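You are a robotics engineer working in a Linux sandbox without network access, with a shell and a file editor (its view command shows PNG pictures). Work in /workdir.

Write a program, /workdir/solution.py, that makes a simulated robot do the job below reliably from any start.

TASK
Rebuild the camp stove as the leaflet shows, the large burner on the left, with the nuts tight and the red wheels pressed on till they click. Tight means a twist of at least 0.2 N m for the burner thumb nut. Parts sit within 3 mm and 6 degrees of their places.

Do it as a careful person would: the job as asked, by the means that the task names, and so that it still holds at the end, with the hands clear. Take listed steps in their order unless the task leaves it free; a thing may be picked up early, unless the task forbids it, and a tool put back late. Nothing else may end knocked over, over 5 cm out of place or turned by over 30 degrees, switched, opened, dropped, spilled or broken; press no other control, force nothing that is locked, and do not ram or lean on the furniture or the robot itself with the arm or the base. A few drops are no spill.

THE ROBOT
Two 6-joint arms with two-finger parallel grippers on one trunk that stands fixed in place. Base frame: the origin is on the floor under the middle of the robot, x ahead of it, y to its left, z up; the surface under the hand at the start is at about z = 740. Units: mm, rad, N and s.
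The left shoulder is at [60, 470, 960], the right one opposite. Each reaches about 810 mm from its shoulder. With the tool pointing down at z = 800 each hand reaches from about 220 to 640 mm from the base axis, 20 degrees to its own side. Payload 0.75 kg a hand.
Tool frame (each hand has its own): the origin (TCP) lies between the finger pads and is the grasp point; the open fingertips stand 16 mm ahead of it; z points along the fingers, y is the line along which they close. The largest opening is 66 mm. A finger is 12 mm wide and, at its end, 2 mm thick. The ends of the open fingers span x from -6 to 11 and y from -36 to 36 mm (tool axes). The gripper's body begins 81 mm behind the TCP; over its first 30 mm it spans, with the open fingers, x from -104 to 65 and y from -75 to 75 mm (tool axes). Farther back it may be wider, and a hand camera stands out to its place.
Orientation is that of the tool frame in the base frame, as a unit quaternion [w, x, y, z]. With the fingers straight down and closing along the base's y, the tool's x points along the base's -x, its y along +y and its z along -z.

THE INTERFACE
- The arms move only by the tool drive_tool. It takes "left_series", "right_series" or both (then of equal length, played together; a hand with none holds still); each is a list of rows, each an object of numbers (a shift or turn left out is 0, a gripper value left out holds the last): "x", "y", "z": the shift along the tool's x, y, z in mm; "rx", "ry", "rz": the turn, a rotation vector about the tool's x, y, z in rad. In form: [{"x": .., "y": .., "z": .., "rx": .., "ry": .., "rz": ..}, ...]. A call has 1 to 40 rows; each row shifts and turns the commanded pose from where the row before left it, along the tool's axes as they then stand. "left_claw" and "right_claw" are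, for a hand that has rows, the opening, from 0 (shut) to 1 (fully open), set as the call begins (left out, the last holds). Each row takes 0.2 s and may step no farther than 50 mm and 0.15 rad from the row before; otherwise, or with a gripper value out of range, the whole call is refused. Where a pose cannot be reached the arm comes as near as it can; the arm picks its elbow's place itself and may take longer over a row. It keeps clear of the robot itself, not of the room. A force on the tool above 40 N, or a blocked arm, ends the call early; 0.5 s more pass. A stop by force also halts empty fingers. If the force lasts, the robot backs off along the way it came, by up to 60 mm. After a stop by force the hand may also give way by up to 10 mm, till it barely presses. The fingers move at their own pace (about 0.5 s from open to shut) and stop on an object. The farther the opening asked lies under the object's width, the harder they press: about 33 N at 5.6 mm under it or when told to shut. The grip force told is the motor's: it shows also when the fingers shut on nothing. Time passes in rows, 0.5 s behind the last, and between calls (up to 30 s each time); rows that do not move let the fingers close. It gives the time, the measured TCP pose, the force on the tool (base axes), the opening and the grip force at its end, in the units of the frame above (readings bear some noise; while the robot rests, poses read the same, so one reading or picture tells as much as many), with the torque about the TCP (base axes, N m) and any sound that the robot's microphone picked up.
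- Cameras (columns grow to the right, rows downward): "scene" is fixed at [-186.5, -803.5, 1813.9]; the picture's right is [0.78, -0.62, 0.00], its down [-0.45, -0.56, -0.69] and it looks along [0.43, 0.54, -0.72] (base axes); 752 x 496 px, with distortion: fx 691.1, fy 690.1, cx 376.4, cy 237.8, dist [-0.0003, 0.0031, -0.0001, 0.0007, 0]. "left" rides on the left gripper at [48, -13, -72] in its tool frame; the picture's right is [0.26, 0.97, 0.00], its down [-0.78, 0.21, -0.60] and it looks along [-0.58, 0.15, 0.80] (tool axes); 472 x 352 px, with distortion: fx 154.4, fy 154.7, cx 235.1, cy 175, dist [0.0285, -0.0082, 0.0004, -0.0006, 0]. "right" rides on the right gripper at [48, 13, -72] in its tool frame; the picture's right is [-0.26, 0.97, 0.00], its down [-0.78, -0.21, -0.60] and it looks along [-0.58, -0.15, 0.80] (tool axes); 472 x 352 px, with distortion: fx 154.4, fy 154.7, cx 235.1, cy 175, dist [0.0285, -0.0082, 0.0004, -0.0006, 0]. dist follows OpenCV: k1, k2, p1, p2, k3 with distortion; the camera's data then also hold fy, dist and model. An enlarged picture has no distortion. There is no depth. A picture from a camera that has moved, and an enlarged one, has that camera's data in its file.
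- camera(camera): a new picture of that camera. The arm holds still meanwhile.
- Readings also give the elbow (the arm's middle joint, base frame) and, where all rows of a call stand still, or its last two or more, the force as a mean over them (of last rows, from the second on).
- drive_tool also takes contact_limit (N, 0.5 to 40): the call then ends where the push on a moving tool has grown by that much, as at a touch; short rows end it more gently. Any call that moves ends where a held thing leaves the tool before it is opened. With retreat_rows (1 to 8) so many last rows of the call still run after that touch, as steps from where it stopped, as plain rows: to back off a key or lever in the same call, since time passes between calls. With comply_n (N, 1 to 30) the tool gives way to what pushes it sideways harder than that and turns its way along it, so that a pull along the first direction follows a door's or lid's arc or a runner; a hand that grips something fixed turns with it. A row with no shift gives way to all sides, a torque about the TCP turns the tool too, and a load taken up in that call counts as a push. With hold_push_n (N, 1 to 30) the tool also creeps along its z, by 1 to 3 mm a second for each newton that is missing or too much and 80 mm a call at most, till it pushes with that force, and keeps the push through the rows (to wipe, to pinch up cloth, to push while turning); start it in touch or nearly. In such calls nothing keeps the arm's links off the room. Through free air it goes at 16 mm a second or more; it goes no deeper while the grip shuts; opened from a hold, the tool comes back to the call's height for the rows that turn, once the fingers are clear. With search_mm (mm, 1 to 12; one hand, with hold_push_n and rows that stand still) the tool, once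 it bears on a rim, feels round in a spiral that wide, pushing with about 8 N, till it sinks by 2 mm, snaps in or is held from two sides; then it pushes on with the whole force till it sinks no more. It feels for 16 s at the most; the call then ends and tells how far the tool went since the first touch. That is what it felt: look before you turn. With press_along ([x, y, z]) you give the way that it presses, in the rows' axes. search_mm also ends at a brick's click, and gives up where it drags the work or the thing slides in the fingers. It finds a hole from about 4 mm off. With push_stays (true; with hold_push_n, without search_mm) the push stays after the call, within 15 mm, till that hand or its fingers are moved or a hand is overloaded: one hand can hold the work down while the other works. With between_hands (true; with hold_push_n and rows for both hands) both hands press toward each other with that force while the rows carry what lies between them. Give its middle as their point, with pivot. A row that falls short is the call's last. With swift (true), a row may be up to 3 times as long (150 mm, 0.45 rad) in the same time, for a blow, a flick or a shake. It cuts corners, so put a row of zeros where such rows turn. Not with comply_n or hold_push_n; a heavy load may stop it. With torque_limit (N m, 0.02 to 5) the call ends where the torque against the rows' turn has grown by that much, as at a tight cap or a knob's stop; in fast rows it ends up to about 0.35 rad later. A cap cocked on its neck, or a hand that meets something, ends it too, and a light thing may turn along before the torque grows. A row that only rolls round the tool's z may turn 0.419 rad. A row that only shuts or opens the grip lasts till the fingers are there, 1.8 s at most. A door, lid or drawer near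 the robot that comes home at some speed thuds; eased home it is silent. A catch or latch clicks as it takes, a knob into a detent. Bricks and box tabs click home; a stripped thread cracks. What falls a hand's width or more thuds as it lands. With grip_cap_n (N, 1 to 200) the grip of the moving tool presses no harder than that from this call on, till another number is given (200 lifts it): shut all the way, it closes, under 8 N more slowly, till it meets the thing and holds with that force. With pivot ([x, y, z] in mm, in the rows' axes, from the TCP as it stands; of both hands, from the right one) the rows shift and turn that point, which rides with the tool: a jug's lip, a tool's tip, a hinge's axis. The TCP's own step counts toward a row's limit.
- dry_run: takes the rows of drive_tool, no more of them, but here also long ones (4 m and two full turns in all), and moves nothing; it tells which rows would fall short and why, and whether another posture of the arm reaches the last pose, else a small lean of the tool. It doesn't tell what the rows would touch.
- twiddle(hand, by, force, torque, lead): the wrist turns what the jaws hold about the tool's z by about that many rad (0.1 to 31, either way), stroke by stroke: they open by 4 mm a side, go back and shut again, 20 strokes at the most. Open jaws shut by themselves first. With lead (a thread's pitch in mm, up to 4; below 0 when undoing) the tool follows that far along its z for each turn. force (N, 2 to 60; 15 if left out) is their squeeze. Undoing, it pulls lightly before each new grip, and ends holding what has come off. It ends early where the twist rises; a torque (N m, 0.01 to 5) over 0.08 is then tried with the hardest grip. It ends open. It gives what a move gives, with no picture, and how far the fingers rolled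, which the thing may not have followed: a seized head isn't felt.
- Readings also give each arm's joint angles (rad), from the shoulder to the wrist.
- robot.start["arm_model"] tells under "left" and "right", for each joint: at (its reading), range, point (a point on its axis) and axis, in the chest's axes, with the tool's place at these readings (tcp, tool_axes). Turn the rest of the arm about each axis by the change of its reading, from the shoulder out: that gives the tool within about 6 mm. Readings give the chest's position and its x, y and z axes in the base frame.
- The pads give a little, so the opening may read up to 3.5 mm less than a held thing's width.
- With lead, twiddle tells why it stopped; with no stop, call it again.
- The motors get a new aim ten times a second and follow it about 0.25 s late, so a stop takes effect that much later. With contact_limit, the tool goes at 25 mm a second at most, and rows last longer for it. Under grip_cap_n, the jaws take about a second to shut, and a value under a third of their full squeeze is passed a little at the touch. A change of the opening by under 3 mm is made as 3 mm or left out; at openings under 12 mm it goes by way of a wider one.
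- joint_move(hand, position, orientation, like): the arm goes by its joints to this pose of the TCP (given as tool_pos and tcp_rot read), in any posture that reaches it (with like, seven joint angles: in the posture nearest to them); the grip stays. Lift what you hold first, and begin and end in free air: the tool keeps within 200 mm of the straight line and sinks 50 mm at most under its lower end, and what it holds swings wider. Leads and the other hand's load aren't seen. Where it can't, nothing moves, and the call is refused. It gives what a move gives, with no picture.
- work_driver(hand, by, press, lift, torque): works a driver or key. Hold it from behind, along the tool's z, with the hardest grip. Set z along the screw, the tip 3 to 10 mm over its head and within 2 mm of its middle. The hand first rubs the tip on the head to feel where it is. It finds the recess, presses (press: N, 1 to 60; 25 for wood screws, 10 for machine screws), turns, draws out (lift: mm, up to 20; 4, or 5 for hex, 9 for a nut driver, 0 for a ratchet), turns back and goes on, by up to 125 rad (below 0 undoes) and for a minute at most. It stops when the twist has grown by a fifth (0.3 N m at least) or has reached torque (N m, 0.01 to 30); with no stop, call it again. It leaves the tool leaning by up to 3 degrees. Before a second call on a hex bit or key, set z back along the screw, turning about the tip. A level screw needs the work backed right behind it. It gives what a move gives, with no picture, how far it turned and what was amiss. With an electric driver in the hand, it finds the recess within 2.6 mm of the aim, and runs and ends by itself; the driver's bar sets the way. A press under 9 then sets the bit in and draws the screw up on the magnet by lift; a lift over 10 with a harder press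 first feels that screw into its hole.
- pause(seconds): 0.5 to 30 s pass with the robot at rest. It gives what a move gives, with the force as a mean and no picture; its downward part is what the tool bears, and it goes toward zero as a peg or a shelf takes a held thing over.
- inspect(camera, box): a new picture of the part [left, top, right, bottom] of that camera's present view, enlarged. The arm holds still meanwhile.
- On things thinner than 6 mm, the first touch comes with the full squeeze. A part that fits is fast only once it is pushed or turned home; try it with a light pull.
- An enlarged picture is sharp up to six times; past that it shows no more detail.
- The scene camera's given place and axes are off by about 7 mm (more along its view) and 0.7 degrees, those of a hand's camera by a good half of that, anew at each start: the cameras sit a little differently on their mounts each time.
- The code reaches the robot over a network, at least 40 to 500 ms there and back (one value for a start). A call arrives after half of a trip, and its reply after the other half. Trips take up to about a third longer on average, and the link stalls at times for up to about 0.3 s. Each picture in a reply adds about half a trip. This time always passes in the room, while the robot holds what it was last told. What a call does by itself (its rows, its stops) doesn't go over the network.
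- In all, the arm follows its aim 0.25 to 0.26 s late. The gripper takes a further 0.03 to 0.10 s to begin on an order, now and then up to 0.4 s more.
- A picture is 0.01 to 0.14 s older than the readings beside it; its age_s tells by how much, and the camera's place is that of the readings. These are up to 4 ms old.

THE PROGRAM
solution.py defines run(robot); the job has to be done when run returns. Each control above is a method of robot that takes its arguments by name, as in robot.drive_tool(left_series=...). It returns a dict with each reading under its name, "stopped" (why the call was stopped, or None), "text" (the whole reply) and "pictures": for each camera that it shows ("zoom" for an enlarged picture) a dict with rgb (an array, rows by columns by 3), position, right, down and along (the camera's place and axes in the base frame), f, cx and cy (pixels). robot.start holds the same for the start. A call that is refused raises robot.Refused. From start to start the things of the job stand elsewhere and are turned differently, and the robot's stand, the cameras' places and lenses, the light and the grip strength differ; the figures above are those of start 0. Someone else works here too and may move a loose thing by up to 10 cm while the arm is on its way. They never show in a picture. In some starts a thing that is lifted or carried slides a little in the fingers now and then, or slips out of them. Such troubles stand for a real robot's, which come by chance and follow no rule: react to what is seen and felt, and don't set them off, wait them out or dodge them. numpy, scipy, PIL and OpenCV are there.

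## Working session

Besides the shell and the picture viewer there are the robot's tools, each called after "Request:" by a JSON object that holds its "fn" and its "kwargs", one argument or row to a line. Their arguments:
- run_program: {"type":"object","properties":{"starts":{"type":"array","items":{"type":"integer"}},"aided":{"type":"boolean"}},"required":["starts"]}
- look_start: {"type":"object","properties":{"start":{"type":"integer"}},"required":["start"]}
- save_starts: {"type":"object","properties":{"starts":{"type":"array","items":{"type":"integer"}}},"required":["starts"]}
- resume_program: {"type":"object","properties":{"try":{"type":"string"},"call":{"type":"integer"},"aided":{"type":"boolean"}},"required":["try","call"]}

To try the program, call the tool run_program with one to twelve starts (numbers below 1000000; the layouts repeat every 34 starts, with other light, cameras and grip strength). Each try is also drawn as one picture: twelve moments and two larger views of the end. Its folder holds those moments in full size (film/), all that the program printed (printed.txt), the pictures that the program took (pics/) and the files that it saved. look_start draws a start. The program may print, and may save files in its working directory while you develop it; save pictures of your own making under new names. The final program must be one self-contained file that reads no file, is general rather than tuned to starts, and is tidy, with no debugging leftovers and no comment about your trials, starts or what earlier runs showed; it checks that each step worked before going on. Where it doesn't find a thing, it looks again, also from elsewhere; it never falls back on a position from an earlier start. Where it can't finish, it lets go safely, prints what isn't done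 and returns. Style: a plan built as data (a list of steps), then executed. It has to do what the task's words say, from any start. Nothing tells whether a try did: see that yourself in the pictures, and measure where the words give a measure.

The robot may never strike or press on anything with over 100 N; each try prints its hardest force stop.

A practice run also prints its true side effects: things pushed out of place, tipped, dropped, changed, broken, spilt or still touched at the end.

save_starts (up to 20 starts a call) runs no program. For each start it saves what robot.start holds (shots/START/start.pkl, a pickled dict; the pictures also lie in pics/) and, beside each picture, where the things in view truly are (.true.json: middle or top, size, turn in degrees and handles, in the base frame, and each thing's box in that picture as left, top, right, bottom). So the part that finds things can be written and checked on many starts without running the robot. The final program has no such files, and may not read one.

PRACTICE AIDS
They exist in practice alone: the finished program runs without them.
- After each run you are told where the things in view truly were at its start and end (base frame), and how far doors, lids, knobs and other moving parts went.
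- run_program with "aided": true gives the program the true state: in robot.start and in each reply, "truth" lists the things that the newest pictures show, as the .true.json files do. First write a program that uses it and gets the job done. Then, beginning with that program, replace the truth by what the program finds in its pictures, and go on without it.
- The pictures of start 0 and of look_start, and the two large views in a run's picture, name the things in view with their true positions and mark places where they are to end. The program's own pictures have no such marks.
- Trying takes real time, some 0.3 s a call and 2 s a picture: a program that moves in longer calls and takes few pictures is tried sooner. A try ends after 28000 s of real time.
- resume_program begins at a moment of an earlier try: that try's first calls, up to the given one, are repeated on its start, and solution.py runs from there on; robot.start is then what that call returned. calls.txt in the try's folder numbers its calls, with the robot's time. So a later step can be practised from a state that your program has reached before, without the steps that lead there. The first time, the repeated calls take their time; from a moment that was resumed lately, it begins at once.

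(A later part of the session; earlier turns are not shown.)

```bash
cd /workdir; cat src/f_find.py src/g_bench.py
```

```text
# ---------------------------------------------------------------- finding parts

class Part:
    """A part that has been seen somewhere."""

    def __init__(self, kind, pose, score=1.0):
        self.kind, self.pose, self.score = kind, pose, score

    @property
    def middle(self):
        return place(self.pose, [0, 0, self.kind.height / 2])

    def overlaps(self, other):
        return length((self.middle - other.middle)[:2]) < 0.8 * (self.kind.radius + other.kind.radius)


class Grid:
    """A grid on a level plane, onto which pictures are laid."""

    def __init__(self, low, high, height, pitch):
        self.low, self.pitch = np.array(low, float), pitch
        x, y = np.mgrid[low[0]:high[0]:pitch, low[1]:high[1]:pitch]
        self.points = np.stack([x, y, height + 0 * x], -1)

    def lay(self, view, image):
        """The picture as seen from above, and where it is valid."""
        uv = view.project(self.points).astype(np.float32)
        down = unit(view.pose[:3, 3] - self.points)[..., 2]
        soft = 0.4 * self.pitch * view.scale(self.points[view.shows(uv)].mean(0)) if view.shows(uv).any() else 1
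        flat = cv2.remap(cv2.GaussianBlur(image, (0, 0), soft), uv[..., 0], uv[..., 1], cv2.INTER_LINEAR)
        return flat, view.shows(uv) & (down > 0.45)

    def cells(self, points):
        index = np.rint((np.asarray(points)[..., :2] - self.low) / self.pitch).astype(int)
        return tuple(np.moveaxis(np.clip(index, 0, np.subtract(self.points.shape[:2], 1)), -1, 0))


def ring_kernel(radius, width):
    """Weights that answer to edges running round a circle, as in edge_field."""
    half = int(radius + 2.5 * width) + 1
    rows, columns = np.mgrid[-half:half + 1, -half:half + 1]
    ring = np.exp(-0.5 * ((np.hypot(rows, columns) - radius) / width) ** 2)
    return (ring / ring.sum() * np.exp(2j * np.arctan2(rows, columns))).astype(np.complex64)


def round_spots(view, kinds, grid, count):
    """For each kind, the places where the view shows circles of its size and a face of its colour."""
    tones, valid = grid.lay(view, view.tones)
    if valid.sum() < 300:
        return []
    rows, columns = (slice(index.min(), index.max() + 1) for index in np.nonzero(valid))
    tones, valid, points = tones[rows, columns], valid[rows, columns], grid.points[rows, columns]
    field = edge_field(tones, 0.7 * view.grain) * cv2.erode(valid.astype(np.uint8), np.ones((3, 3)))
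    spots = []
    for kind in kinds:
        answer = 0
        for radius, weight in kind.circles:
            kernel = ring_kernel(radius / grid.pitch, (0.5 + 0.03 * radius) / grid.pitch + 0.3)
            answer = answer + weight * sum(cv2.filter2D(part(field).astype(np.float32), -1, part(kernel),
                                                        borderType=cv2.BORDER_CONSTANT) for part in (np.real, np.imag))
        colour = (looks(kind.colour, np.maximum(tones ** 2 - 4, 0), view.paint) * valid).astype(np.float32)
        answer = answer * (0.15 + cv2.filter2D(colour, -1, np.abs(ring_kernel(kind.face[0] / grid.pitch, 1.0))))
        peaks = (answer == cv2.dilate(answer, np.ones((9, 9)))) & (answer > 0.04)
        order = np.argsort(-answer[peaks])[:count]
        for score, point in zip(answer[peaks][order], points[peaks][order]):
            ray = (point - view.pose[:3, 3]) / (point[2] - view.pose[2, 3])
            top = point + ray * (kind.face[1] - 8)
            spots.append(Part(kind, upright(top - kind.face[1] * UP), score))
    return spots


def share_shown(view, part):
    return view.shows(view.project(place(part.pose, part.kind.hull()))).mean()


def examine(views, guess, spread, enough=0.55):
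    """Fit a part near a guess. Its score tells how well outline and colour agree with the pictures."""
    kind = guess.kind
    merit = lambda view: (share_shown(view, guess) ** 3 * view.scale(guess.middle)
                          * unit(view.pose[:3, 3] - guess.middle)[2])
    views = [view for view in sorted(views, key=merit, reverse=True)[:3] if share_shown(view, guess) > 0.5]
    if not views:
        return Part(kind, guess.pose, 0.0)
    sights = [(view, kind.shape) for view in views]
    blur = min(1 + 0.06 * kind.radius, 3.0)
    spreads = [spread, spread, 5, .2, .2, .2]
    middle = frame(None, [0, 0, kind.height / 2])
    yaws = np.arange(8) * np.pi / 16 if kind.extras else [0.0]
    found = best_fit([fit(sights, guess.pose @ upright((0, 0, 0), yaw), spreads, blur) for yaw in yaws])
    if found.score < enough:
        start = frame(about_z(yaw_of(found.pose)), guess.pose[:3, 3]) @ middle
        tipped = [start @ frame(turn(axis)) @ inverse(middle) for axis in circle(min(0.5, 7 / kind.radius), 0, 5)]
        found = best_fit([found] + [fit(sights, pose, spreads, blur) for pose in tipped])
    faces = [(view, view.colours(place(found.pose, circle(*kind.face)))) for view in views]
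    colour = [looks(kind.colour, face, view.paint).mean() for view, face in faces if len(face)]
    return Part(kind, found.pose, found.score * min(1.0, 0.2 + 1.2 * np.mean(colour)) if colour else 0.0)


def find_parts(views, wanted, grid, others=()):
    """Find up to the wanted number of parts of each kind, away from the other parts."""
    spots = sorted((spot for view in views for spot in round_spots(view, list(wanted), grid, 4)),
                   key=lambda spot: -spot.score)
    tried, found = [], []
    for spot in spots:
        same = [other for other in tried if other.kind is spot.kind]
        sure = [part for part in found if part.score > 0.5]
        if (len(same) < wanted[spot.kind] + 4 and all(length(spot.middle - other.middle) > 9 for other in same)
                and sum(part.kind is spot.kind for part in sure) < wanted[spot.kind]
                and not any(spot.overlaps(part) for part in others)
                and not any(spot.overlaps(part) and part.kind is spot.kind for part in sure)):
            tried.append(spot)
            found.append(examine(views, spot, 5))
    chosen = []
    for part in sorted(found, key=lambda part: -part.score * part.kind.radius ** 0.15):
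        if (part.score > 0.25 and sum(other.kind is part.kind for other in chosen) < wanted[part.kind]
                and not any(part.overlaps(other) for other in [*chosen, *others])):
            chosen.append(part)
    return chosen


# ---------------------------------------------------------------- the workbench and how to grasp things on it

@functools.lru_cache(None)
def hand_points(side, opening):
    """Points on the skin of the fingers, the hand and its camera, in the tool's frame."""
    sections = np.array([(15.3, -0.5, 9.3, 0, 2), (-20, -13, 20, 3, 18), (-44, -23, 27, 5, 31), (-80, -27, 26, 7, 42)])
    points = []
    for z in (15.3, 10, 3, -5, -14, -24, -34, -44, -56, -68, -80):
        x0, x1, y0, y1 = (np.interp(-z, -sections[:, 0], sections[:, k]) for k in range(1, 5))
        points += [(x, sign * (opening / 2 + y), z) for sign in (-1, 1)
                   for x in np.linspace(x0, x1, 3 if z > 0 else 5) for y in np.linspace(y0, y1, 2 if z > -10 else 3)]
    boxes = [((-34, 34), (-75, 75), (-81, -111)), ((-104, -34), (-30, 30), (-81, -130)),
             ((-40, 40), (-40, 40), (-150, -230))]
    for xs, ys, zs in boxes:
        points += [(x, y, z) for x in np.linspace(*xs, 5) for y in np.linspace(*ys, 9 if ys[1] > 50 else 4) for z in zs]
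    camera = [(x, y, z) for x in (-8, 0, 8) for y in (-8, 8) for z in (0, -16)]
    return np.vstack([points, place(Arm.CAMERAS[side], camera)])


class Grasp:
    """A way to hold a part: the heading of the hand and its lean, in the part's own axes."""

    def __init__(self, kind, heading, lean):
        self.heading, self.lean, self.cost = heading, lean, 0.0
        self.rotation = aim(heading, lean)
        self.opening = min(kind.grip + 14, Arm.FULL_OPENING)
        along = 4.4 + 2.2 * min(lean / 0.5, 1)
        self.pinch = np.array([along, 0, 15.3])
        self.point = about_z(heading) @ [-30.0 if kind.extras else 0.0, 0, kind.grip_height]
        self.point[2] += (9.3 - along) * np.sin(lean)

    def tool(self, pose):
        """The tool's pose when it holds a part that has this pose."""
        return pose @ frame(self.rotation, self.point - self.rotation @ self.pinch)


class Hook(Grasp):
    """A way to drag a part: with the shut fingertips in its bore, and the hand rolled clear of what is near."""

    def __init__(self, kind, heading, lean, roll):
        super().__init__(kind, heading, lean)
        self.rotation = self.rotation @ about_z(roll)
        self.opening, self.pinch = 0.0, np.array([9.3, 0, 15.3])
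        self.point = about_z(heading) @ [-2.0, 0, kind.height - 3.5]


def unspun(pose):
    """The pose of a round part, with no turn about its own axis."""
    return frame(shortest_turn(UP, pose[:3, 2]), pose[:3, 3])


class Bench:
    """What is known of the table: stove, leaflet, loose parts, fitted parts and where the boards lie."""

    LEANS = (0.0, 0.15, 0.3, 0.42, 0.5, 0.56, 0.62, 0.7, 0.8, 0.9)
    MARGINS = (1.0, 4.0, 8.0, 14.0)

    def __init__(self):
        self.stove = self.leaflet = None
        self.loose, self.fitted, self.table_points = [], [], []
        self.grid = Grid((100, -760), (1000, 760), TABLE + 4, 2.0)
        self.wood, self.seen = (np.zeros(self.grid.points.shape[:2], np.float32) for _ in range(2))

    def missing(self):
        """How many parts of each kind are neither fitted nor known to lie somewhere."""
        counts = {kind: kind.count - sum(part.kind is kind for part in self.loose + self.fitted)
                  for kind in KINDS.values()}
        return {kind: count for kind, count in counts.items() if count > 0}

    def stove_shape(self):
        return Shape(STOVE_BODIES, [body for part in self.fitted for body in part.kind.bodies(part.pose)])

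    def mounted(self):
        return [Part(part.kind, self.stove @ part.pose) for part in self.fitted]

    def screen(self, view, parts=()):
        """A copy of the view in which the stove, the leaflet and the given parts are blanked out."""
        view = view.without(self.mounted() + list(parts))
        view.cover(place(self.stove, STOVE_HULL))
        if self.leaflet is not None:
            view.cover(place(self.leaflet, LEAFLET_CORNERS))
        return view

    def note_ground(self, view):
        """Note where the view shows a wooden board and where the bare table."""
        view = self.screen(view, self.loose)
        colours, valid = self.grid.lay(view, view.rgb.astype(np.float32))
        weight = valid * (300 / np.linalg.norm(self.grid.points - view.pose[:3, 3], axis=2)) ** 4
        self.wood += weight * looks("wood", colours, view.paint)
        self.seen += weight

    def ground(self):
        wood = cv2.blur(self.wood, (3, 3)) > 0.5 * cv2.blur(self.seen, (3, 3))
        return np.where(wood, BOARD, TABLE).astype(np.float32)

    def painted(self, solids):
        """A map of how high these convex solids stand."""
        tops = np.zeros_like(self.wood)
        for solid in sorted(solids, key=lambda solid: solid[:, 2].max()):
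            corners = np.rint(16 * (solid[:, 1::-1] - self.grid.low[::-1]) / self.grid.pitch).astype(np.int32)
            cv2.fillConvexPoly(tops, cv2.convexHull(corners), float(solid[:, 2].max()), shift=4)
        return tops

    def heights(self, skip=None):
        """A map of how high things stand, apart from the ground and from the part to skip."""
        solids = []
        if self.stove is not None:
            solids += [place(self.stove, STOVE_RIM), place(self.stove, GAS_INLET)]
            solids += [place(self.stove, circle(radius, top) + [x, y, 0]) for x in BURNER_X.values()
                       for radius, top, y in ((49, 5.4, 0), (9, POST_TOP, 0), (3, STUD_TOP, 0), (9, 4, SPINDLE_Y),
                                              (3, SPINDLE_TOP, SPINDLE_Y))]
        if self.leaflet is not None:
            solids += [place(self.leaflet, [(x, y, 1.732 * (front + 3)) for x in (front, 300) for y in (-212, 212)])
                       for front in range(0, 150, 3)]
        for part in self.mounted() + [part for part in self.loose if part is not skip]:
            solids += [place(part.pose, solid) for solid in part.kind.solids]
        return self.painted(solids)

    def widened(self, tops, margin):
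        size = 2 * int(margin / self.grid.pitch) + 1
        return cv2.dilate(tops, cv2.getStructuringElement(cv2.MORPH_ELLIPSE, (size, size)))

    def route(self, arm, goal):
        """Poses that take the hand, and what it holds, over everything on the table to the goal."""
        points = hand_points(arm.side, Arm.FULL_OPENING)
        if arm.load:
            points = np.vstack([points, place(arm.load.pose, arm.load.kind.hull()), arm.load.middle])
        tops = np.maximum(self.widened(self.heights(), 20), BOARD + 66) + 12
        start, end = arm.q, arm.chain.joints(goal)
        count = int(np.ceil(max(length((end - start) * [14, 12, 9, 7, 7, 7]), 1)))
        way = [arm.chain.tool(q) for q in np.linspace(start, end, count + 1)]
        for _ in range(2):
            skins = [place(pose, points) for pose in way]
            lifts = np.array([max((tops[self.grid.cells(skin)] - skin[:, 2]).max(), 0) for skin in skins])
            apart = np.abs(np.arange(count + 1)[:, None] - np.arange(count + 1))
            lifts = np.maximum((lifts - 25 * np.maximum(apart - 1, 0)).max(1), 0)
            way = [arm.drawn_in(shifted(pose, lift * UP), -0.03) for pose, lift in zip(way, lifts)]
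            if any(pose is None for pose in way):
                raise Trouble(f"no way for the {arm.side} arm")
        return straight(arm.pose, way[0], 25) + way[1:] + straight(way[-1], goal, 20)

    def judge(self, skip=None):
        """A function that gives the cost of the hand standing at a pose: infinite where it would hit something."""
        tops = self.heights(skip)
        maps, ground = [self.widened(tops, margin) for margin in self.MARGINS], self.widened(self.ground(), 3)

        def cost(tool, points):
            tips = points[:, 2] > 15
            slack = np.where(points[:, 2] < -60, 1.0, 0.5)
            points = place(tool, points)
            cells = self.grid.cells(points)
            hits = [(points[:, 2] < top[cells] + slack * margin).any() for top, margin in zip(maps, self.MARGINS)]
            sunk = max((ground[cells] - points[:, 2])[tips].max() - 1.5, 0)
            return np.inf if hits[0] else np.dot(hits[1:], [6, 1.5, 0.4]) + 0.3 * sunk ** 2

        return cost

    @staticmethod
    def strain(arm, tool, rise):
        """The cost of a pose for the arm's joints: infinite where it cannot stand there and rise from there."""
        q = np.array([arm.chain.joints(shifted(tool, height * UP)) for height in (-2, rise)])
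        room = np.minimum(q - Chain.LOW, Chain.HIGH - q).min(0)
        if room.min() < 0:
            return np.inf
        return 4 * (np.maximum(1 - room / [.2, .15, .35, .6, .3, .5], 0) ** 2).sum() + 0.15 * q[0, 5] ** 2

    def best_grasp(self, arm, kind, pose, lean, cost, rise=65.0):
        """The best grasp with one lean on a part at this pose, if there is any."""
        best = None
        for heading in np.arange(0, 2 * np.pi, np.pi / 2 if kind.extras else np.pi / 30):
            grasp = Grasp(kind, heading, lean)
            tool = grasp.tool(pose)
            grasp.cost = self.strain(arm, tool, rise) + 20 * tool[2, 1] ** 2 + lean ** 2
            if grasp.cost < (best.cost if best else np.inf):
                grasp.cost += cost(tool, hand_points(arm.side, grasp.opening))
            if grasp.cost < (best.cost if best else np.inf):
                best = grasp
        return best

    def grasps(self, arms, kind, pose, cost):
        """The best grasp for each arm and lean that has one."""
        found = {(arm, lean): self.best_grasp(arm, kind, pose, lean, cost) for arm in arms for lean in self.LEANS
                 if length((pose[:3, 3] - arm.shoulder)[:2]) < 680 + 215 * np.sin(lean)}
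        return {key: grasp for key, grasp in found.items() if grasp}

    def resting_places(self, part):
        """Poses on level, free spots of the table or the stove where a part can be set down for a while."""
        radius, tops = part.kind.radius + 7, self.heights(part)
        surface = np.maximum(self.ground(), tops)
        level = self.widened(surface, radius) + self.widened(-surface, radius) < 1
        known = self.painted([np.vstack([*self.table_points, place(self.stove, STOVE_RIM)])]) > 0
        free = level & known & ((tops == 0) & (self.seen > 0) | (np.abs(tops - STOVE_TOP) < 1))
        return [upright([*self.grid.points[row, column, :2], surface[row, column]])
                for row, column in 5 * np.argwhere(free[::5, ::5])]

    def transfer(self, arms, parts, seat):
        """How to bring one of the parts to the seat, or a stage nearer to it: (part, arm, grasp, goal)."""
        options = []
        for part in parts:
            cost = self.judge(part)
            picks, puts = (self.grasps(arms, part.kind, pose, cost) for pose in (part.pose, seat))
            direct = [(picks[key].cost + puts[key].cost, part, key[0], picks[key], seat) for key in picks if key in puts]
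            options += direct
            if picks and puts and min([option[0] for option in options], default=np.inf) > 12:
                options += self.relays(part, picks, puts, cost)
            if not part.kind.extras and min([grasp.cost for grasp in picks.values()], default=np.inf) > 10:
                options += self.drags(arms, part, cost)
        if not options:
            raise Trouble(f"no hand can bring the {parts[0].kind.name} to its place")
        say('   transfer cost', min(option[0] for option in options))  #dev
        return min(options, key=lambda option: option[0])[1:]

    def relays(self, part, picks, puts, cost):
        """Ways to set a part down where it can be taken anew, by the same hand or the other."""
        picks, puts = (dict(sorted(found.items(), key=lambda item: item[1].cost)[:4]) for found in (picks, puts))
        shoulders = [next(iter(found))[0].shoulder for found in (picks, puts)]
        strained = lambda pose: sum((length((pose[:3, 3] - shoulder)[:2]) - 500) ** 2 for shoulder in shoulders)
        options, tried = [], []
        for spot in sorted(self.resting_places(part), key=strained):
            if len(tried) < 25 and all(length(spot[:3, 3] - other) > 25 for other in tried):
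                tried.append(spot[:3, 3])
                for yaw in np.arange(6) * np.pi / 12 if part.kind.extras else [0.0]:
                    rest, legs = upright(spot[:3, 3], yaw), []
                    for found in (picks, puts):
                        there = {key: self.best_grasp(key[0], part.kind, rest, key[1], cost) for key in found}
                        legs.append([(found[key].cost + grasp.cost, key) for key, grasp in there.items() if grasp])
                    if all(legs):
                        (first, key), (second, _) = (min(leg, key=lambda entry: entry[0]) for leg in legs)
                        options.append((first + second + 5, part, key[0], picks[key], rest))
        return options

    def drags(self, arms, part, cost):
        """Ways to drag a part that is hard to grasp to a spot where it is easier."""
        arm = min(arms, key=lambda arm: length(part.middle - arm.shoulder))
        points, start = hand_points(arm.side, 0.0), upright(part.pose[:3, 3])
        hooks = [Hook(part.kind, arm.heading_to(part.middle) + turned, lean, roll) for lean in np.arange(0, 0.91, 0.05)
                 for turned in np.arange(-6, 7) * 0.1 for roll in np.arange(-2, 3) * 0.22]
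        rate = lambda hook, pose: self.strain(arm, hook.tool(pose), 65) + cost(hook.tool(pose), points)
        hooks = sorted(hooks, key=lambda hook: rate(hook, start))[:10]
        blocked = self.widened(self.heights(part), part.kind.radius + 2) > start[2, 3] + 1
        options, tried = [], []
        for spot in self.resting_places(part):
            way = spot[:3, 3] - start[:3, 3]
            if length(way) < 110 and abs(way[2]) < 4 and all(length(way - other) > 18 for other in tried):
                stages = [shifted(start, share * way * [1, 1, 0]) for share in np.linspace(0, 1, 5)]
                if any(blocked[self.grid.cells(stage[:3, 3])] for stage in stages[1:]):
                    continue
                tried.append(way)
                toil = [max(rate(hook, stage) for stage in stages) for hook in hooks]
                picks = self.grasps([arm], part.kind, spot, cost) if min(toil) < np.inf else {}
                if picks:
                    total = 0.5 * min(toil) + 2 * min(grasp.cost for grasp in picks.values()) + length(way) / 40 + 6
                    options.append((total, part, arm, hooks[np.argmin(toil)], stages[-1]))
        return options

    def sweep(self, arms, kind, pose, step):
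        """The arm and the grasps, step (rad) apart, of the best clockwise stroke round a part."""
        cost, options = self.judge(), []
        for arm in arms:
            for lean in self.LEANS:
                headings = arm.heading_to(pose[:3, 3]) - np.arange(-1.5, 1.51, step)
                grasps = [Grasp(kind, heading, lean) for heading in headings]
                toil = [self.strain(arm, grasp.tool(pose), 30) + lean ** 2 for grasp in grasps]
                toil = np.array([value + cost(grasp.tool(pose), hand_points(arm.side, grasp.opening))
                                 if value < np.inf else value for value, grasp in zip(toil, grasps)])
                for limit in (2, 5, 10, 20):
                    ends = np.flatnonzero(np.diff(np.r_[0, toil < limit, 0])).reshape(-1, 2)
                    options += [(toil[a:b].max() + 8 / ((b - a - 1) * step), arm, grasps[a:b])
                                for a, b in ends if (b - a) * step > 0.5]
        if not options:
            raise Trouble(f"no hand can turn the {kind.name}")
        return min(options, key=lambda option: option[0])[1:]
```

```bash
cd /workdir; cat src/h_scout.py src/i_job.py src/z_run.py
```

```text
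# ---------------------------------------------------------------- getting to know the table

class Scout:
    """Moves the arms through free air, and finds the stove, the leaflet and the parts."""

    # Looks at the stove: aim along the stove, distance, turn of the hand, lean of the hand, opening.
    STOVE_LOOKS = [(0, 300, 0, .2, 66), (0, 270, .9, .1, 46), (0, 270, -.9, .1, 23), (-80, 230, 0, .6, 35),
                   (80, 230, .5, .55, 56), (0, 380, -.5, .5, 0), (0, 220, 0, 0, 0)]
    # Looks at the table: the left camera's place and the hand's lean; the right arm mirrors them.
    SURVEYS = [[(330, 140, 1160, 0), (430, 140, 1120, .32), (430, 440, 1130, .32), (330, 440, 1160, 0)],
               [(250, 250, 1080, -.1), (400, 30, 1040, .1), (520, 150, 1060, .35), (560, 440, 1060, .35),
                (400, 580, 1060, .1), (250, 520, 1080, -.1)]]
    SURVEY_BOXES = [[45, 2, 245, 151], [227, 2, 427, 151]]
    FINGER_BOX = [140, 100, 330, 242]

    def __init__(self, robot):
        self.robot, self.bench = robot, Bench()
        self.arms = [Arm(robot, side) for side in ("left", "right")]

    @staticmethod
    def home(arm):
        return frame(aim(0, 0), [300, np.sign(arm.shoulder[1]) * 480, 1020])

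    def park(self, arm):
        if length(step_between(arm.pose, self.home(arm))[:3]) > 40:
            arm.follow(self.bench.route(arm, self.home(arm)), rest=0)

    def travel(self, arm, goal, **options):
        """Take one hand to the goal, with the other out of the way."""
        for other in self.arms:
            if other is not arm:
                self.park(other)
        arm.follow(self.bench.route(arm, goal), **options)

    def vantage(self, arm, point, distance, turned=0.0, lean=0.1):
        """A pose from which the hand's camera sees a point, clear of the fingers."""
        rotation = aim(arm.heading_to(point) + turned, lean)
        pose = frame(rotation, point - rotation @ (arm.mount[:3, 3] + distance * unit([-0.25, 0, 0.97])))
        return arm.drawn_in(shifted(pose, max(900 - pose[2, 3], 0) * UP), 0.08)

    def survey_pose(self, arm, x, y, z, lean):
        side = np.sign(arm.shoulder[1])
        rotation = aim(-0.26 * side, lean)
        return arm.drawn_in(frame(rotation, [x, side * y, z] - rotation @ [48, 0, -72]), 0.03)

    def overviews(self):
        """Views of the whole table: from the fixed camera first, then from the hands."""
        yield View(self.robot.camera(camera="scene")["pictures"]["scene"]), 0.015
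        for arm in self.arms:
            for look in self.SURVEYS[0][:2]:
                self.travel(arm, self.survey_pose(arm, *look), opening=0)
                yield arm.look(), 0.06

    def find_stove(self):
        """Find the stove and the leaflet. The stove, set level at its known height, anchors all that follows."""
        for arm in self.arms:
            arm.jump(self.home(arm))
        shape, best = Shape(STOVE_BODIES), Fit(None)
        places = np.mgrid[330:700:12, -290:291:12].reshape(2, -1).T
        groups = [[upright([x, y, STOVE_TOP], yaw) for x, y in places] for yaw in np.arange(48) * np.pi / 24]
        for view, sway in self.overviews():
            found = best_fit([fit([(view, shape)], guess, [10, 10, 10, sway, sway, .1], 7)
                              for guess in likeliest(view, shape, groups, 8, 8)])
            say('stove', found.score, found.count, found.pose[:3, 3], yaw_of(found.pose))  #dev
            if found.score > best.score:
                best, best_view = found, view
            if best.score > 0.45:
                break
        if best.score < 0.34:
            raise Trouble("the stove is not to be seen")
        eye, middle = best_view.pose[:3, 3], best.pose[:3, 3]
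        self.bench.stove = upright(eye + (middle - eye) * (STOVE_TOP - eye[2]) / (middle[2] - eye[2]), yaw_of(best.pose))
        best_view.pose = self.bench.stove @ inverse(best.pose) @ best_view.pose
        self.find_leaflet(best_view)

    def find_leaflet(self, view):
        places = np.mgrid[550:900:12, -350:351:12].reshape(2, -1).T
        groups = [[upright([x, y, TABLE], yaw) for x, y in places] for yaw in np.arange(-8, 9) * 0.05]
        found = best_fit([fit([(view, LEAFLET_SHAPE)], guess, [15, 15, 5, .02, .02, .1], 8)
                          for guess in likeliest(view, LEAFLET_SHAPE, groups, 8, 4)])
        say('leaflet', found.score, found.count, found.pose[:3, 3], yaw_of(found.pose))  #dev
        if found.score > 0.6 and found.count > 50:
            self.bench.leaflet = upright([*found.pose[:2, 3], TABLE], yaw_of(found.pose))

    def sight_stove(self, arm, view, sway):
        """Improve an arm's calibration by a view of the stove, which may be off by sway (rad)."""
        stove, shape = self.bench.stove, self.bench.stove_shape()
        if len(trace(view, outline_in(view, shape, stove), stove)[0]) < 250:
            return
        steps = np.arange(-sway, sway + 0.01, 0.025)
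        guesses = [view.pose @ frame(turn([a, b, c])) @ inverse(view.pose) @ stove
                   for a in steps for b in steps for c in steps[::2]]
        found = best_fit([fit([(view, shape)], guess, [15, 15, 15, .08, .08, .08], 7)
                          for guess in likeliest(view, shape, [guesses], 7, 5 if sway > 0.05 else 2)])
        if found.score > 0.45:
            arm.add_sighting(view, found, stove)
            misfits = arm.calibrate()
            say('  sighting', arm.side, found.score, found.count, step_between(stove, found.pose)[:3], misfits)  #dev
            arm.paints += list(view.colours(place(found.pose, STOVE_PAINT)))
        else: say('  no sighting', found.score, found.count)  #dev

    def calibrate(self, arm):
        """Learn where the fingers and the camera truly are from views of the fingers and of the stove."""
        for attempt in range(3):
            stove_views, finger_views = [], []
            for along, distance, turned, lean, opening in self.STOVE_LOOKS:
                pose = self.vantage(arm, place(self.bench.stove, [along, 0, 0]), distance, turned + 0.2 * attempt, lean)
                if pose is None:
                    continue
                self.travel(arm, pose, opening=opening)
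                stove_views.append(arm.look(place(self.bench.stove, 1.15 * STOVE_RIM)))
                if opening:
                    finger_views.append(arm.look(box=self.FINGER_BOX))
            fingers_found = arm.find_fingers(finger_views)
            for view in stove_views:
                self.sight_stove(arm, arm.mask(view), [0.15, 0.1, 0.1, 0.05][min(len(arm.sightings), 3)])
            if fingers_found and len(arm.sightings) >= 4:
                return
        raise Trouble(f"the {arm.side} camera could not be calibrated")

    def wanted(self):
        """How many loose parts of each kind there should be."""
        counts = {kind: kind.count - sum(part.kind is kind for part in self.bench.fitted) for kind in KINDS.values()}
        return {kind: count for kind, count in counts.items() if count}

    def survey(self):
        """Look the whole table over for the loose parts; look again from elsewhere if some are missing."""
        bench, views = self.bench, []
        for looks in self.SURVEYS:
            for arm in sorted(self.arms, key=lambda arm: abs(arm.pose[1, 3])):
                taken = []
                for look in looks:
                    self.travel(arm, self.survey_pose(arm, *look), opening=0)
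                    taken += [arm.look(box=box) for box in self.SURVEY_BOXES]
                for view in taken:
                    self.sight_stove(arm, arm.mask(view), 0.025)
                    if bench.leaflet is None:
                        self.find_leaflet(view)
                views += [arm.mask(view) for view in taken]
            bench.loose = find_parts([bench.screen(view) for view in views], self.wanted(),
                                     Grid((180, -700), (860, 700), TABLE + 12, 1.5))
            for part in bench.loose: say('  part', part.kind.name, part.middle, np.degrees(angle_between(UP, part.pose[:3, 2])), part.score)  #dev
            if sum(part.score > 0.33 for part in bench.loose) >= sum(self.wanted().values()):
                break
        bench.table_points += [part.middle for part in bench.loose]
        for view in views:
            bench.note_ground(view)


# ---------------------------------------------------------------- picking and placing

class Job(Scout):
    """Carries out the steps of the plan."""

    HOVER = 55.0

    def levelled(self, part):
        """The part's pose, laid flat where it can only be lying flat."""
        tilt = angle_between(UP, part.pose[:3, 2])
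        if tilt < 0.02 + 1.6 / part.kind.radius and not part.kind.extras or tilt < 0.025:
            return upright(part.middle - part.kind.height / 2 * UP, yaw_of(part.pose) if part.kind.extras else 0.0)
        return part.pose if part.kind.extras else unspun(part.pose)

    def look_closely(self, arm, part):
        """Correct the pose of a loose part from where the hand now is."""
        others = [other for other in self.bench.loose if other is not part]
        view = arm.look(place(part.pose, part.kind.hull(12)))
        found = examine([view.without([other for other in others if not other.kind.extras])], part, 6)
        say('  close look', part.kind.name, found.score, found.middle, found.middle - part.middle, np.degrees(angle_between(UP, found.pose[:3, 2])))  #dev
        if found.score < 0.4:
            raise Trouble(f"the {part.kind.name} is not where it was")
        part.pose = self.levelled(found)

    def pick(self, arm, part, grasp):
        kind = part.kind
        self.travel(arm, shifted(grasp.tool(part.pose), self.HOVER * UP), opening=grasp.opening)
        for _ in range(3):
            self.look_closely(arm, part)
            grasp = self.bench.best_grasp(arm, kind, part.pose, grasp.lean, self.bench.judge(part))
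            if grasp is None:
                raise Trouble(f"the {kind.name} needs another grasp")
            goal = grasp.tool(part.pose)
            away = step_between(arm.pose, shifted(goal, self.HOVER * UP))
            if length(away[:3]) < 15 and length(away[3:]) < 0.35:
                break
            self.travel(arm, shifted(goal, self.HOVER * UP))
        arm.go(shifted(goal, 42 * UP), shifted(goal, 30 * UP), pace=15, rest=0)
        arm.settle(goal, grasp.pinch, 20, 14, 1.5)
        arm.go(goal, pace=5, free=False)
        say('  down', arm.miss(goal, grasp.pinch), arm.force)  #dev
        if arm.miss(goal, grasp.pinch)[2] > 1.2:
            arm.go(goal, pace=5)
            say('  down', arm.miss(goal, grasp.pinch), arm.force)  #dev
        if arm.miss(goal, grasp.pinch)[2] > 4:
            raise Trouble(f"the fingers did not get down to the {kind.name}")
        arm.grip(0)
        say('  gripped', arm.opening, kind.grip, arm.miss(goal, grasp.pinch))  #dev
        if not self.holds(arm, kind):
            raise Trouble(f"the fingers missed the {kind.name}")
        held = inverse(arm.pose) @ part.pose @ upright((0, 0, 0), grasp.heading)
        held[1, 3] = 0.0
        arm.load, arm.grasp = Part(kind, held), grasp
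        self.bench.loose.remove(part)
        arm.go(shifted(arm.pose, 12 * UP), pace=6, rest=0)
        arm.rise(45, rest=0)

    @staticmethod
    def holds(arm, kind):
        return kind.grip - 5.5 < arm.opening < kind.grip + 2.5

    def look_in_hand(self, arm, view):
        """Correct the pose of the part in the fingers."""
        load = arm.load
        spread = [4, 0.8, 3, .03, .15, .03]
        fits = [fit([(view, load.kind.shape)], view.tool @ shifted(load.pose, [x, 0, 0]), spread, 2.5) for x in (0, -5, 5)]
        found = best_fit(fits)
        say('  in hand', found.score, found.count, step_between(view.tool @ load.pose, found.pose) * [1, 1, 1, 57, 57, 57], arm.opening)  #dev
        if found.score < 0.3 or not self.holds(arm, load.kind):
            raise Trouble(f"the {load.kind.name} has slipped")
        load.pose = inverse(view.tool) @ found.pose

    def local_stove(self, view):
        """Where the stove lies as seen from close by."""
        found = fit([(view, self.bench.stove_shape())], self.bench.stove, [2.5, 2.5, 1.5, .006, .006, .008], 3)
        say('  local stove', found.score, found.count, step_between(self.bench.stove, found.pose) * [1, 1, 1, 57, 57, 57])  #dev
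        if found.score < 0.35:
            raise Trouble("the stove is not where it was")
        return found.pose

    def tool_for(self, arm, grasp, goal):
        """The tool's pose that brings the held part to the goal, as near to the grasp's as can be."""
        rotation, held = grasp.tool(goal)[:3, :3], arm.load.pose
        if arm.load.kind.extras:
            return goal @ upright((0, 0, 0), grasp.heading) @ inverse(held)
        rotation = shortest_turn(rotation @ held[:3, 2], goal[:3, 2]) @ rotation
        return frame(rotation, goal[:3, 3] - rotation @ held[:3, 3])

    def line_up(self, arm, seat, entry):
        """Bring the held part over its seat, entry mm above it. Gives the tool's pose at the seat."""
        bench, kind = self.bench, arm.load.kind
        grasp = bench.best_grasp(arm, kind, bench.stove @ seat, arm.grasp.lean, bench.judge())
        if grasp is None:
            raise Trouble(f"no room to fit the {kind.name}")
        self.travel(arm, shifted(self.tool_for(arm, grasp, bench.stove @ seat), (entry + 16) * UP))
        held = place(arm.pose @ arm.load.pose, kind.hull(10))
        self.look_in_hand(arm, arm.look(held))
        view = arm.look(np.vstack([held, place(bench.stove @ seat, circle(62, -seat[2, 3]))]))
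        stove = self.local_stove(view.without([Part(kind, view.tool @ arm.load.pose)]))
        goal = self.tool_for(arm, grasp, stove @ seat)
        arm.settle(goal, arm.load.pose[:3, 3], entry + 9, entry + 3)
        return goal

    def let_go(self, arm):
        kind = arm.load.kind
        arm.load = None
        arm.grip(min(kind.grip + 10, Arm.FULL_OPENING))

    def check_seated(self, arm, kind, seat):
        """See that a part lies on its seat."""
        goal = self.bench.stove @ seat
        view = arm.look(place(goal, kind.hull(25)))
        found = fit([(view, kind.shape)], goal, [3, 3, 3, .08, .08, .08], 2.5)
        self.bench.fitted.append(Part(kind, seat))
        say('  seated', found.score, found.count, step_between(self.local_stove(view) @ seat, found.pose) * [1, 1, 1, 57, 57, 57])  #dev

    def fetch(self, kind, seat):
        """Get a part of this kind into a hand that can take it to the seat. Gives the arm."""
        goal = self.bench.stove @ seat
        parts = [part for part in self.bench.loose if part.kind is kind]
        part, arm, grasp, rest = self.bench.transfer(self.arms, parts, goal)
        say('fetch', kind.name, arm.side, grasp.lean, grasp.heading, part.middle)  #dev
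        self.pick(arm, part, grasp)
        return arm

    def stack(self, kind, seat, entry):
        """Slide a part down over what stands entry mm above its seat."""
        arm = self.fetch(kind, seat)
        goal = self.line_up(arm, seat, entry)
        point = arm.load.pose[:3, 3]
        arm.go(shifted(goal, -0.5 * UP), pace=5, free=False)
        say('  lowered', arm.miss(goal, point), arm.force, arm.opening)  #dev
        self.let_go(arm)
        arm.go(shifted(arm.pose, 10 * UP), pace=5, rest=0)
        arm.rise(self.HOVER - 10)
        self.check_seated(arm, kind, seat)


def run(robot):
    job = Job(robot)
    job.find_stove()
    for arm in job.arms:
        job.calibrate(arm)
    job.survey()
    checkpoint(job)
    for name, height, entry in [("dish", 5.4, 57.5), ("ribbed ring", 17.4, 57.5), ("plain ring", 25.4, 57.5), ("ribbed ring", 33.4, 57.5), ("plate", 41.4, 57.5)]:
        for size, x in BURNER_X.items():
            job.stack(KINDS[f"{size} {name}"], upright([x, 0, height]), entry - height)
            checkpoint(job)
```

```bash
cd /workdir; cat ex/e7.py; echo -------; cat ex/e8.py; echo -----; cat tplan.py; echo ----; cat dev.py; cat zs.py; cat /tmp/t.py
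```

```text
DZ,LEAN,STEP,REST=-2,0.0,0.04,0
def run(robot):
    job=Job(robot);resumed(job)
    kind=KINDS['thumb nut'];seat=upright([80,0,49.4])
    arm=job.arms[1];nut=job.bench.stove@seat
    arm.take(robot.pause(seconds=0.5));arm.jump(shifted(arm.pose,20*UP))
    h0=arm.heading_to(nut[:3,3])
    pinch=Grasp(kind,0,LEAN).pinch
    for k in range(3):
        way=[shifted(Grasp(kind,h,LEAN).tool(nut),DZ*UP) for h in h0+np.arange(0.4,-0.41,-STEP)]
        arm.go(shifted(way[0],30*UP),opening=42);arm.settle(way[0],pinch,20,14);arm.go(way[0],pace=5,free=False);a=arm.miss(way[0],pinch)
        arm.grip(0);say(a,arm.opening,arm.torque@arm.pose[:3,2],(arm.command-arm.q)[5]*1000)
        out=[]
        for w in way[1:]:
            arm.follow([w],free=False,rest=REST);out.append([100*arm.torque@arm.pose[:3,2],(arm.command-arm.q)[5]*1000,arm.opening*10,*10*step_between(w,arm.pose)[:3]])
        print(np.array(out).T.round().astype(int).tolist())
        arm.grip(42)
    arm.rise(60)
-------

def brief(t):
    return [l for l in t.split('\n') if not l.startswith(('left','chest','right','clock'))]
def run(robot):
    job=Job(robot);resumed(job);b=job.bench
    kind=KINDS['thumb nut'];b.fitted.append(Part(kind,upright([80,0,49.4])))
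    arm=job.arms[1];arm.take(robot.pause(seconds=0.5));arm.jump(shifted(arm.pose,20*UP))
    for x in (80,-80):
        kind=KINDS['pan support'];seat=upright([x,0,0],np.pi/4)
        arm=job.fetch(kind,seat)
        goal=job.line_up(arm,seat,62);point=arm.load.pose[:3,3]
        arm.settle(goal,point,25,17)
        arm.go(shifted(goal,-0.5*UP),pace=5,free=False);say('lowered',arm.miss(goal,point),arm.force)
        job.let_go(arm);arm.go(shifted(arm.pose,10*UP),pace=5,rest=0);arm.rise(45);job.check_seated(arm,kind,seat)
        checkpoint(job)
    kind=KINDS['red wheel'];seat=upright([80,-90,4])
    arm=job.fetch(kind,seat)
    goal=job.line_up(arm,seat,11);point=arm.load.pose[:3,3]
    t=arm.go(goal,pace=3,free=False);say('lowered',arm.miss(goal,point),arm.force,brief(t))
    job.let_go(arm);arm.go(shifted(arm.pose,10*UP),pace=5,rest=0);arm.rise(35);job.check_seated(arm,kind,seat)
    checkpoint(job)
    g=Grasp(kind,arm.grasp.heading,arm.grasp.lean);R=goal[:3,:3];tip=g.pinch
    top=frame(R,(b.stove@seat)[:3,3]+17*UP-R@tip)
    arm.grip(0);arm.settle(top,tip,20,14);arm.go(top,pace=4,free=False);say('touch',arm.miss(top,tip),arm.force)
    for f,t in zip(range(4,33,4),arm.press(range(4,33,4))):
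        say(f,arm.miss(top,tip),arm.force,brief(t),[l for l in t.split('\n') if 'right_mean' in l])
    arm.go(shifted(arm.pose,10*UP),pace=5,rest=0);arm.rise(35,opening=50);b.fitted.pop();job.check_seated(arm,kind,seat)
-----
from dev import *
import sys
NM={'large burner dish':'large dish','small burner dish':'small dish','large burner plate':'large plate','small burner plate':'small plate','burner thumb nut':'thumb nut','gas control wheel':'red wheel'}
LF=[(713,76),(682,-106),(702,78),(675,-34),(703,-158),(720,56),(760,-33),(734,-62),(740,16),(713,-105),(765,-20),(761,11),(723,-178),(693,-85),(831,-35),(688,-82),(741,-78),(713,-22),(681,77),(758,-91),(780,60),(765,-22),(781,-30),(719,55),(783,-15),(803,93),(732,-159),(770,-116),(718,-81),(734,35),(761,-184),(772,-55),(735,-75),(699,-20)]
class R: pass
def setup(n):
    r=R();r.start=pickle.load(open(f'shots/{n}/start.pkl','rb'));A=[Arm(r,s) for s in('left','right')];b=Bench();b.stove=stove_truth(n);b.leaflet=upright([LF[n][0]-10,LF[n][1],740]);b.stove[2,3]=787.5;b.seen[:]=1
    for t in truth(n):
        k=KINDS.get(NM.get(t['name'],t['name']))
        if k: b.loose.append(Part(k,upright(np.array(t['centre'])-[0,0,k.height/2],np.radians(t['yaw']) if k.extras else 0)))
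    b.table_points=[p.middle for p in b.loose]
    return r,A,b
if __name__=='__main__':
  for n in map(int,sys.argv[1:]) if sys.argv[1:] else range(34):
    r,A,b=setup(n)
    out=[];t0=time.time();C=[0]
    import dev;dev.say=lambda *a:C.__setitem__(0,a[-1])
    for nm,z in [('dish',5.4),('ribbed ring',17.4),('plain ring',25.4),('ribbed ring',33.4),('plate',41.4),('thumb nut',49.4),('pan support',0),('red wheel',4)]:
        for size,x in BURNER_X.items():
            k=KINDS.get(nm) or KINDS[size+' '+nm];loc=upright([x,-90 if 'wheel' in nm else 0,z],np.pi/4 if k.extras else 0);T=b.stove@loc
            P=[p for p in b.loose if p.kind is k]
            if not P: out.append('-')
            else:
              s=''
              try:
                for _ in range(3):
                    p,a,g,goal=b.transfer(A,P,T);s+=f'{a.side[0]}{g.lean*100:.0f}'+(f'({size[0]} {nm} {C[0]:.0f})' if C[0]>8 else '')
                    if goal is T: break
                    p.pose=goal;s+=f'>{goal[:3,3].round()}>'
                b.loose.remove(p)
              except Trouble:
                c=b.judge(P[0]);s+=f'[{size[0]} {nm} NONE picks {len(b.grasps(A,k,P[0].pose,c))} puts {len(b.grasps(A,k,T,c))}]';b.loose.remove(P[0])
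              out.append(s)
            b.fitted.append(Part(k,loc))
    print(n,round(time.time()-t0),' '.join(out))
----
import glob,pickle,json,time
_KEEP={};_N=[0,0]
def say(*a): pass
for _f in sorted(glob.glob('/workdir/src/[a-y]_*.py')): exec(compile(open(_f).read(),_f,'exec'))
from sheet import sheet,pics
from tr import truth
np.set_printoptions(suppress=True,linewidth=200,precision=2)
def draw(view,shape,pose,k=1,im=None,col=(0,255,0),gam=0.7):
    if im is None:
        im=cv2.resize(((view.rgb/255.)**gam*255).astype(np.uint8),None,fx=k,fy=k,interpolation=cv2.INTER_CUBIC)
        m=cv2.resize(view.free,None,fx=k,fy=k,interpolation=cv2.INTER_NEAREST)==0
        im[m,2]=im[m,2]//2+70
    if shape is not None:
      _,uv,_,_=trace(view,outline_in(view,shape,pose),pose)
      for u,v in (uv+0.5)*k-0.5:
        im[int(round(v)),int(round(u))]=col
    return im
def stove_truth(s):
    b=[t for t in truth(s%34) if t['name']=='stove body'][0]
    return upright([*b['centre'][:2],787],np.radians(b['yaw']))@frame(None,[0,15,0])
import pickle as _pickle
_w=open('/workdir/wrap.py').read();exec(_w[_w.index('def _state'):_w.index('_RESUME = None')])
class Run:
    """A logged try: pictures by call number, and the job's state at its checkpoints."""
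    def __init__(s,name):
        s.d=glob.glob(f'/workdir/runs/{name}*')[0];s.C,s.K=pickle.load(open(s.d+'/log.pkl','rb'))
        F=sorted((f for f in glob.glob(s.d+'/pics/*.png') if not f.split('/')[-1].startswith('000_')),key=lambda f:int(f.split('/')[-1].split('_')[0]))
        N=[n for n,c in enumerate(s.C) if c[0] in('camera','inspect') and isinstance(c[2],dict)]
        s.F=dict(zip(N,F[-len(N):]))
        s.start=dict(s.C[0][2]);s.start['pictures']={c:dict(p,rgb=np.zeros((352,472,3),np.uint8)) for c,p in s.start['pictures'].items()}
    def job(s,call):
        j=Job(s);S=s.K['states'];restore(j,S[max([k for k in S if k<=call] or [min(S)])]);return j
    def picture(s,n): return dict(list(s.C[n][2]['pictures'].values())[0],rgb=cv2.imread(s.F[n])[:,:,::-1].copy())
    def view(s,n,job=None):
        job=job or s.job(n);side=s.C[n][1]['camera'];a=job.arms[side=='right'];v=View(s.picture(n))
        v.opening=[c[2][side+'_width'] for c in s.C[:n+1] if isinstance(c[2],dict) and side+'_width' in c[2]][-1]
        v.q=a.told.joints(v.told@inverse(a.CAMERAS[side]));v.arm=a;return a.mask(v)
import glob,cv2,numpy as np,sys
from sheet import sheet
d=glob.glob(f'runs/{sys.argv[1]}*')[0]
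F=sorted(f for f in glob.glob(d+'/pics/*.png') if not f.split('/')[-1].startswith('000_'));F.sort(key=lambda f:int(f.split('/')[-1].split('_')[0]))
F=eval('F'+sys.argv[2]) if sys.argv[2].startswith('[') else [F[int(i)] for i in sys.argv[2].split(',')]
ims=[cv2.resize(((cv2.imread(f)[:,:,::-1]/255.)**.7*255).astype(np.uint8),(472,352)) for f in F]
sheet(ims,min(3,len(ims)),'/tmp/a.png',[f.split('/')[-1][:-4] for f in F])
from tplan import *
for n,name in ((11,'small dish'),(21,'small dish'),(28,'large dish'),(28,'small dish')):
    r,A,b=setup(n);p=[p for p in b.loose if p.kind.name==name][0];T=b.stove@upright([BURNER_X[name[:5]],0,5.4])
    for _ in range(3):
        t0=time.time();_,a,g,goal=b.transfer(A,[p],T)
        print(n,name,type(g).__name__,a.side,g.lean,g.heading-a.heading_to(p.middle),g.cost,b.strain(a,g.tool(p.pose),65),b.judge(p)(g.tool(p.pose),hand_points(a.side,g.opening)),goal[:3,3]-p.pose[:3,3],time.time()-t0)
        if goal is T: break
        p.pose=goal
k=KINDS['thumb nut']
for n in range(34):
    r,A,b=setup(n);b.loose=[p for p in b.loose if p.kind.count==2 and 'ring' not in p.kind.name]
    b.fitted=[Part(KINDS[s+' plate'],upright([x,0,41.4])) for s,x in BURNER_X.items()]
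    out=[]
    for x in(-80,80):
        T=b.stove@upright([x,0,49.4]);a,G=b.sweep(A,k,T,0.06);out.append(f'{a.side[0]} lean {G[0].lean} {G[0].heading-G[-1].heading:.2f} room {min(a.chain.room(g.tool(T)) for g in G):.2f}')
    print(n,out)
```

```bash
cd /workdir; ls start0/pics runs; ls runs/022*; cat runs/022*/printed.txt | tail -60
```

```text
runs:
003_start0
004_start0
005_start0
006_start0
007_start1
007_start2
007_start3
008_start3
009_start10
009_start12
009_start14
009_start19
009_start25
009_start30
009_start32
009_start4
009_start6
009_start8
010_start4
011_start29
012_start3
013_start3
014_start3
015_start3
016_start3
017_start3
018_start3
019_start3
020_start3
021_start3
022_start3

start0/pics:
000_left.json
000_left.png
000_right.json
000_right.png
000_scene.json
000_scene.png
calls.txt
film
film.png
log.pkl
pics
printed.txt
solution.py
[12 955s]   in hand 0.71 311 [ 0.16 -0.   -0.78  0.19 -0.04 -0.02] 7.60
[13 955s]   local stove 0.83 193 [-0.19  0.26  0.01 -0.02 -0.05  0.04]
[14 957s]    settle [-1.49 -1.27 -3.1 ]
[15 958s]    settle [-1.57 -0.87 -1.19]
[16 959s]    settle [-0.2  -0.42  1.44]
[17 962s]    settle [ 0.69  1.02 -0.01]
[18 963s]    settle [-0.01  1.51  1.25]
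[19 964s]    settle [-0.93  0.27 -1.37]
[20 966s]    settle [-0.66  0.46  1.67]
[21 968s] lowered [0.67 0.85 0.48] [0.4 0.8 4. ]
[25 972s]   local stove 0.81 467 [0.06 0.45 0.45 0.05 0.09 0.01]
[25 972s]   seated 0.66 538 [-0.2   1.42  0.32  0.08  0.    0.22]
[25 972s] checkpoint 12
[25 972s]    transfer cost 0.53
[25 972s] fetch pan support left 0.00 4.71 [623.1  353.84 779.75]
[28 984s]   close look pan support 0.71 [624.05 353.47 779.68] [ 0.96 -0.37 -0.07] 6.65
[30 987s]    settle [ 2.85 -0.9   4.48]
[31 988s]    settle [ 1.68 -0.65  3.6 ]
[32 990s]    settle [ 1.22 -0.42  1.8 ]
[33 992s]   down [ 1.23 -0.05  3.76] [ 2.6 -1.1  2.7]
[34 993s]   down [-1.48  0.74 -0.72] [-15.7   3.1   0.5]
[35 994s]   gripped 7.60 7.30 [-1.38  0.74 -0.82]
[39 1001s]   in hand 0.71 296 [0.84 0.28 0.53 0.02 0.02 0.1 ] 7.60
[40 1001s]   local stove 0.82 162 [ 0.09  0.18  0.02 -0.02  0.08  0.05]
[41 1003s]    settle [ 1.6   1.52 -5.21]
[42 1004s]    settle [-0.62 -0.66 -5.38]
[43 1006s]    settle [ 0.17  0.24 -2.88]
[44 1007s]    settle [-0.17  0.54 -0.41]
[45 1010s] lowered [ 1.27 -1.6   1.16] [ 1.4 -0.5  2.7]
[49 1014s]   local stove 0.77 444 [-0.08  0.59  0.07 -0.02 -0.    0.05]
[49 1014s]   seated 0.62 534 [ 0.96 -0.32  0.96  0.06 -0.26 -0.43]
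[49 1014s] checkpoint 13
[49 1014s]    transfer cost 1.39
[49 1014s] fetch red wheel right 0.15 1.99 [ 315.97 -490.68  748.23]
[52 1026s]   close look red wheel 0.69 [ 316.38 -491.63  750.78] [ 0.4  -0.94  2.55] 3.67
[54 1029s]    settle [1.12 0.61 1.  ]
[55 1032s]   down [ 1.08 -0.17 -0.4 ] [ 1.5 -0.1  4.5]
[56 1033s]   gripped 30.00 32 [ 0.78 -0.39 -0.59]
[60 1042s]   in hand 0.70 75 [ 1.05  0.1  -2.65  0.5  -0.99  0.03] 30.00
[61 1042s]   local stove 0.82 188 [-0.34  0.1   0.14  0.01  0.07  0.05]
[62 1044s]    settle [-1.11 -1.55 -1.5 ]
[63 1046s]    settle [-1.39 -1.01 -1.81]
[64 1047s]    settle [0.01 0.51 0.5 ]
[65 1049s] lowered [0.47 0.54 0.25] [0.8 1.6 4.6] []
[69 1054s]   local stove 0.76 143 [-0.17 -0.06 -0.01  0.04 -0.11  0.  ]
[69 1054s]   seated 0.74 111 [-0.4  -0.12  1.49 -0.47  0.95 -1.29]
[69 1054s] checkpoint 14
[71 1057s]    settle [1.13 1.44 1.4 ]
[72 1058s]    settle [ 0.38  0.44 -0.28]
[73 1060s] touch [0.01 0.81 1.09] [2.3 1.3 5.8]
[74 1062s] 4 [-0.25  0.02 -0.01] [1.4 1.4 6.5] ['heard: snap'] ['right_mean force: [2.66, 2.06, 6.68]']
[75 1063s] 8 [-0.13  0.1  -0.21] [ 6.9  4.7 14.8] [] ['right_mean force: [5.44, 4.3, 13.46]']
[76 1064s] 12 [-0.25  0.02 -0.21] [ 8.1  6.2 17.2] [] ['right_mean force: [7.06, 5.62, 16.73]']
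[77 1065s] 16 [-0.25  0.02 -0.21] [ 4.9  3.6 17.3] [] ['right_mean force: [5.18, 3.74, 18.25]']
[78 1066s] 20 [-0.26  0.04 -0.22] [ 6.6  5.2 21.7] [] ['right_mean force: [6.42, 5.34, 21.17]']
[79 1068s] 24 [-0.26 -0.06 -0.32] [13.6 12.1 27.8] [] ['right_mean force: [12.96, 11.63, 27.33]']
[80 1069s] 28 [-0.36 -0.06 -0.32] [14.5 14.4 31.3] [] ['right_mean force: [13.78, 12.97, 30.15]']
[81 1070s] 32 [-0.46 -0.16 -0.32] [12.2 10.9 31.1] [] ['right_mean force: [11.3, 9.84, 30.71]']
[84 1073s]   local stove 0.79 155 [ 0.04 -0.11  0.09  0.06 -0.1  -0.04]
[84 1073s]   seated 0.74 112 [-0.27 -0.02  0.08 -0.44  1.72 -0.17]
```

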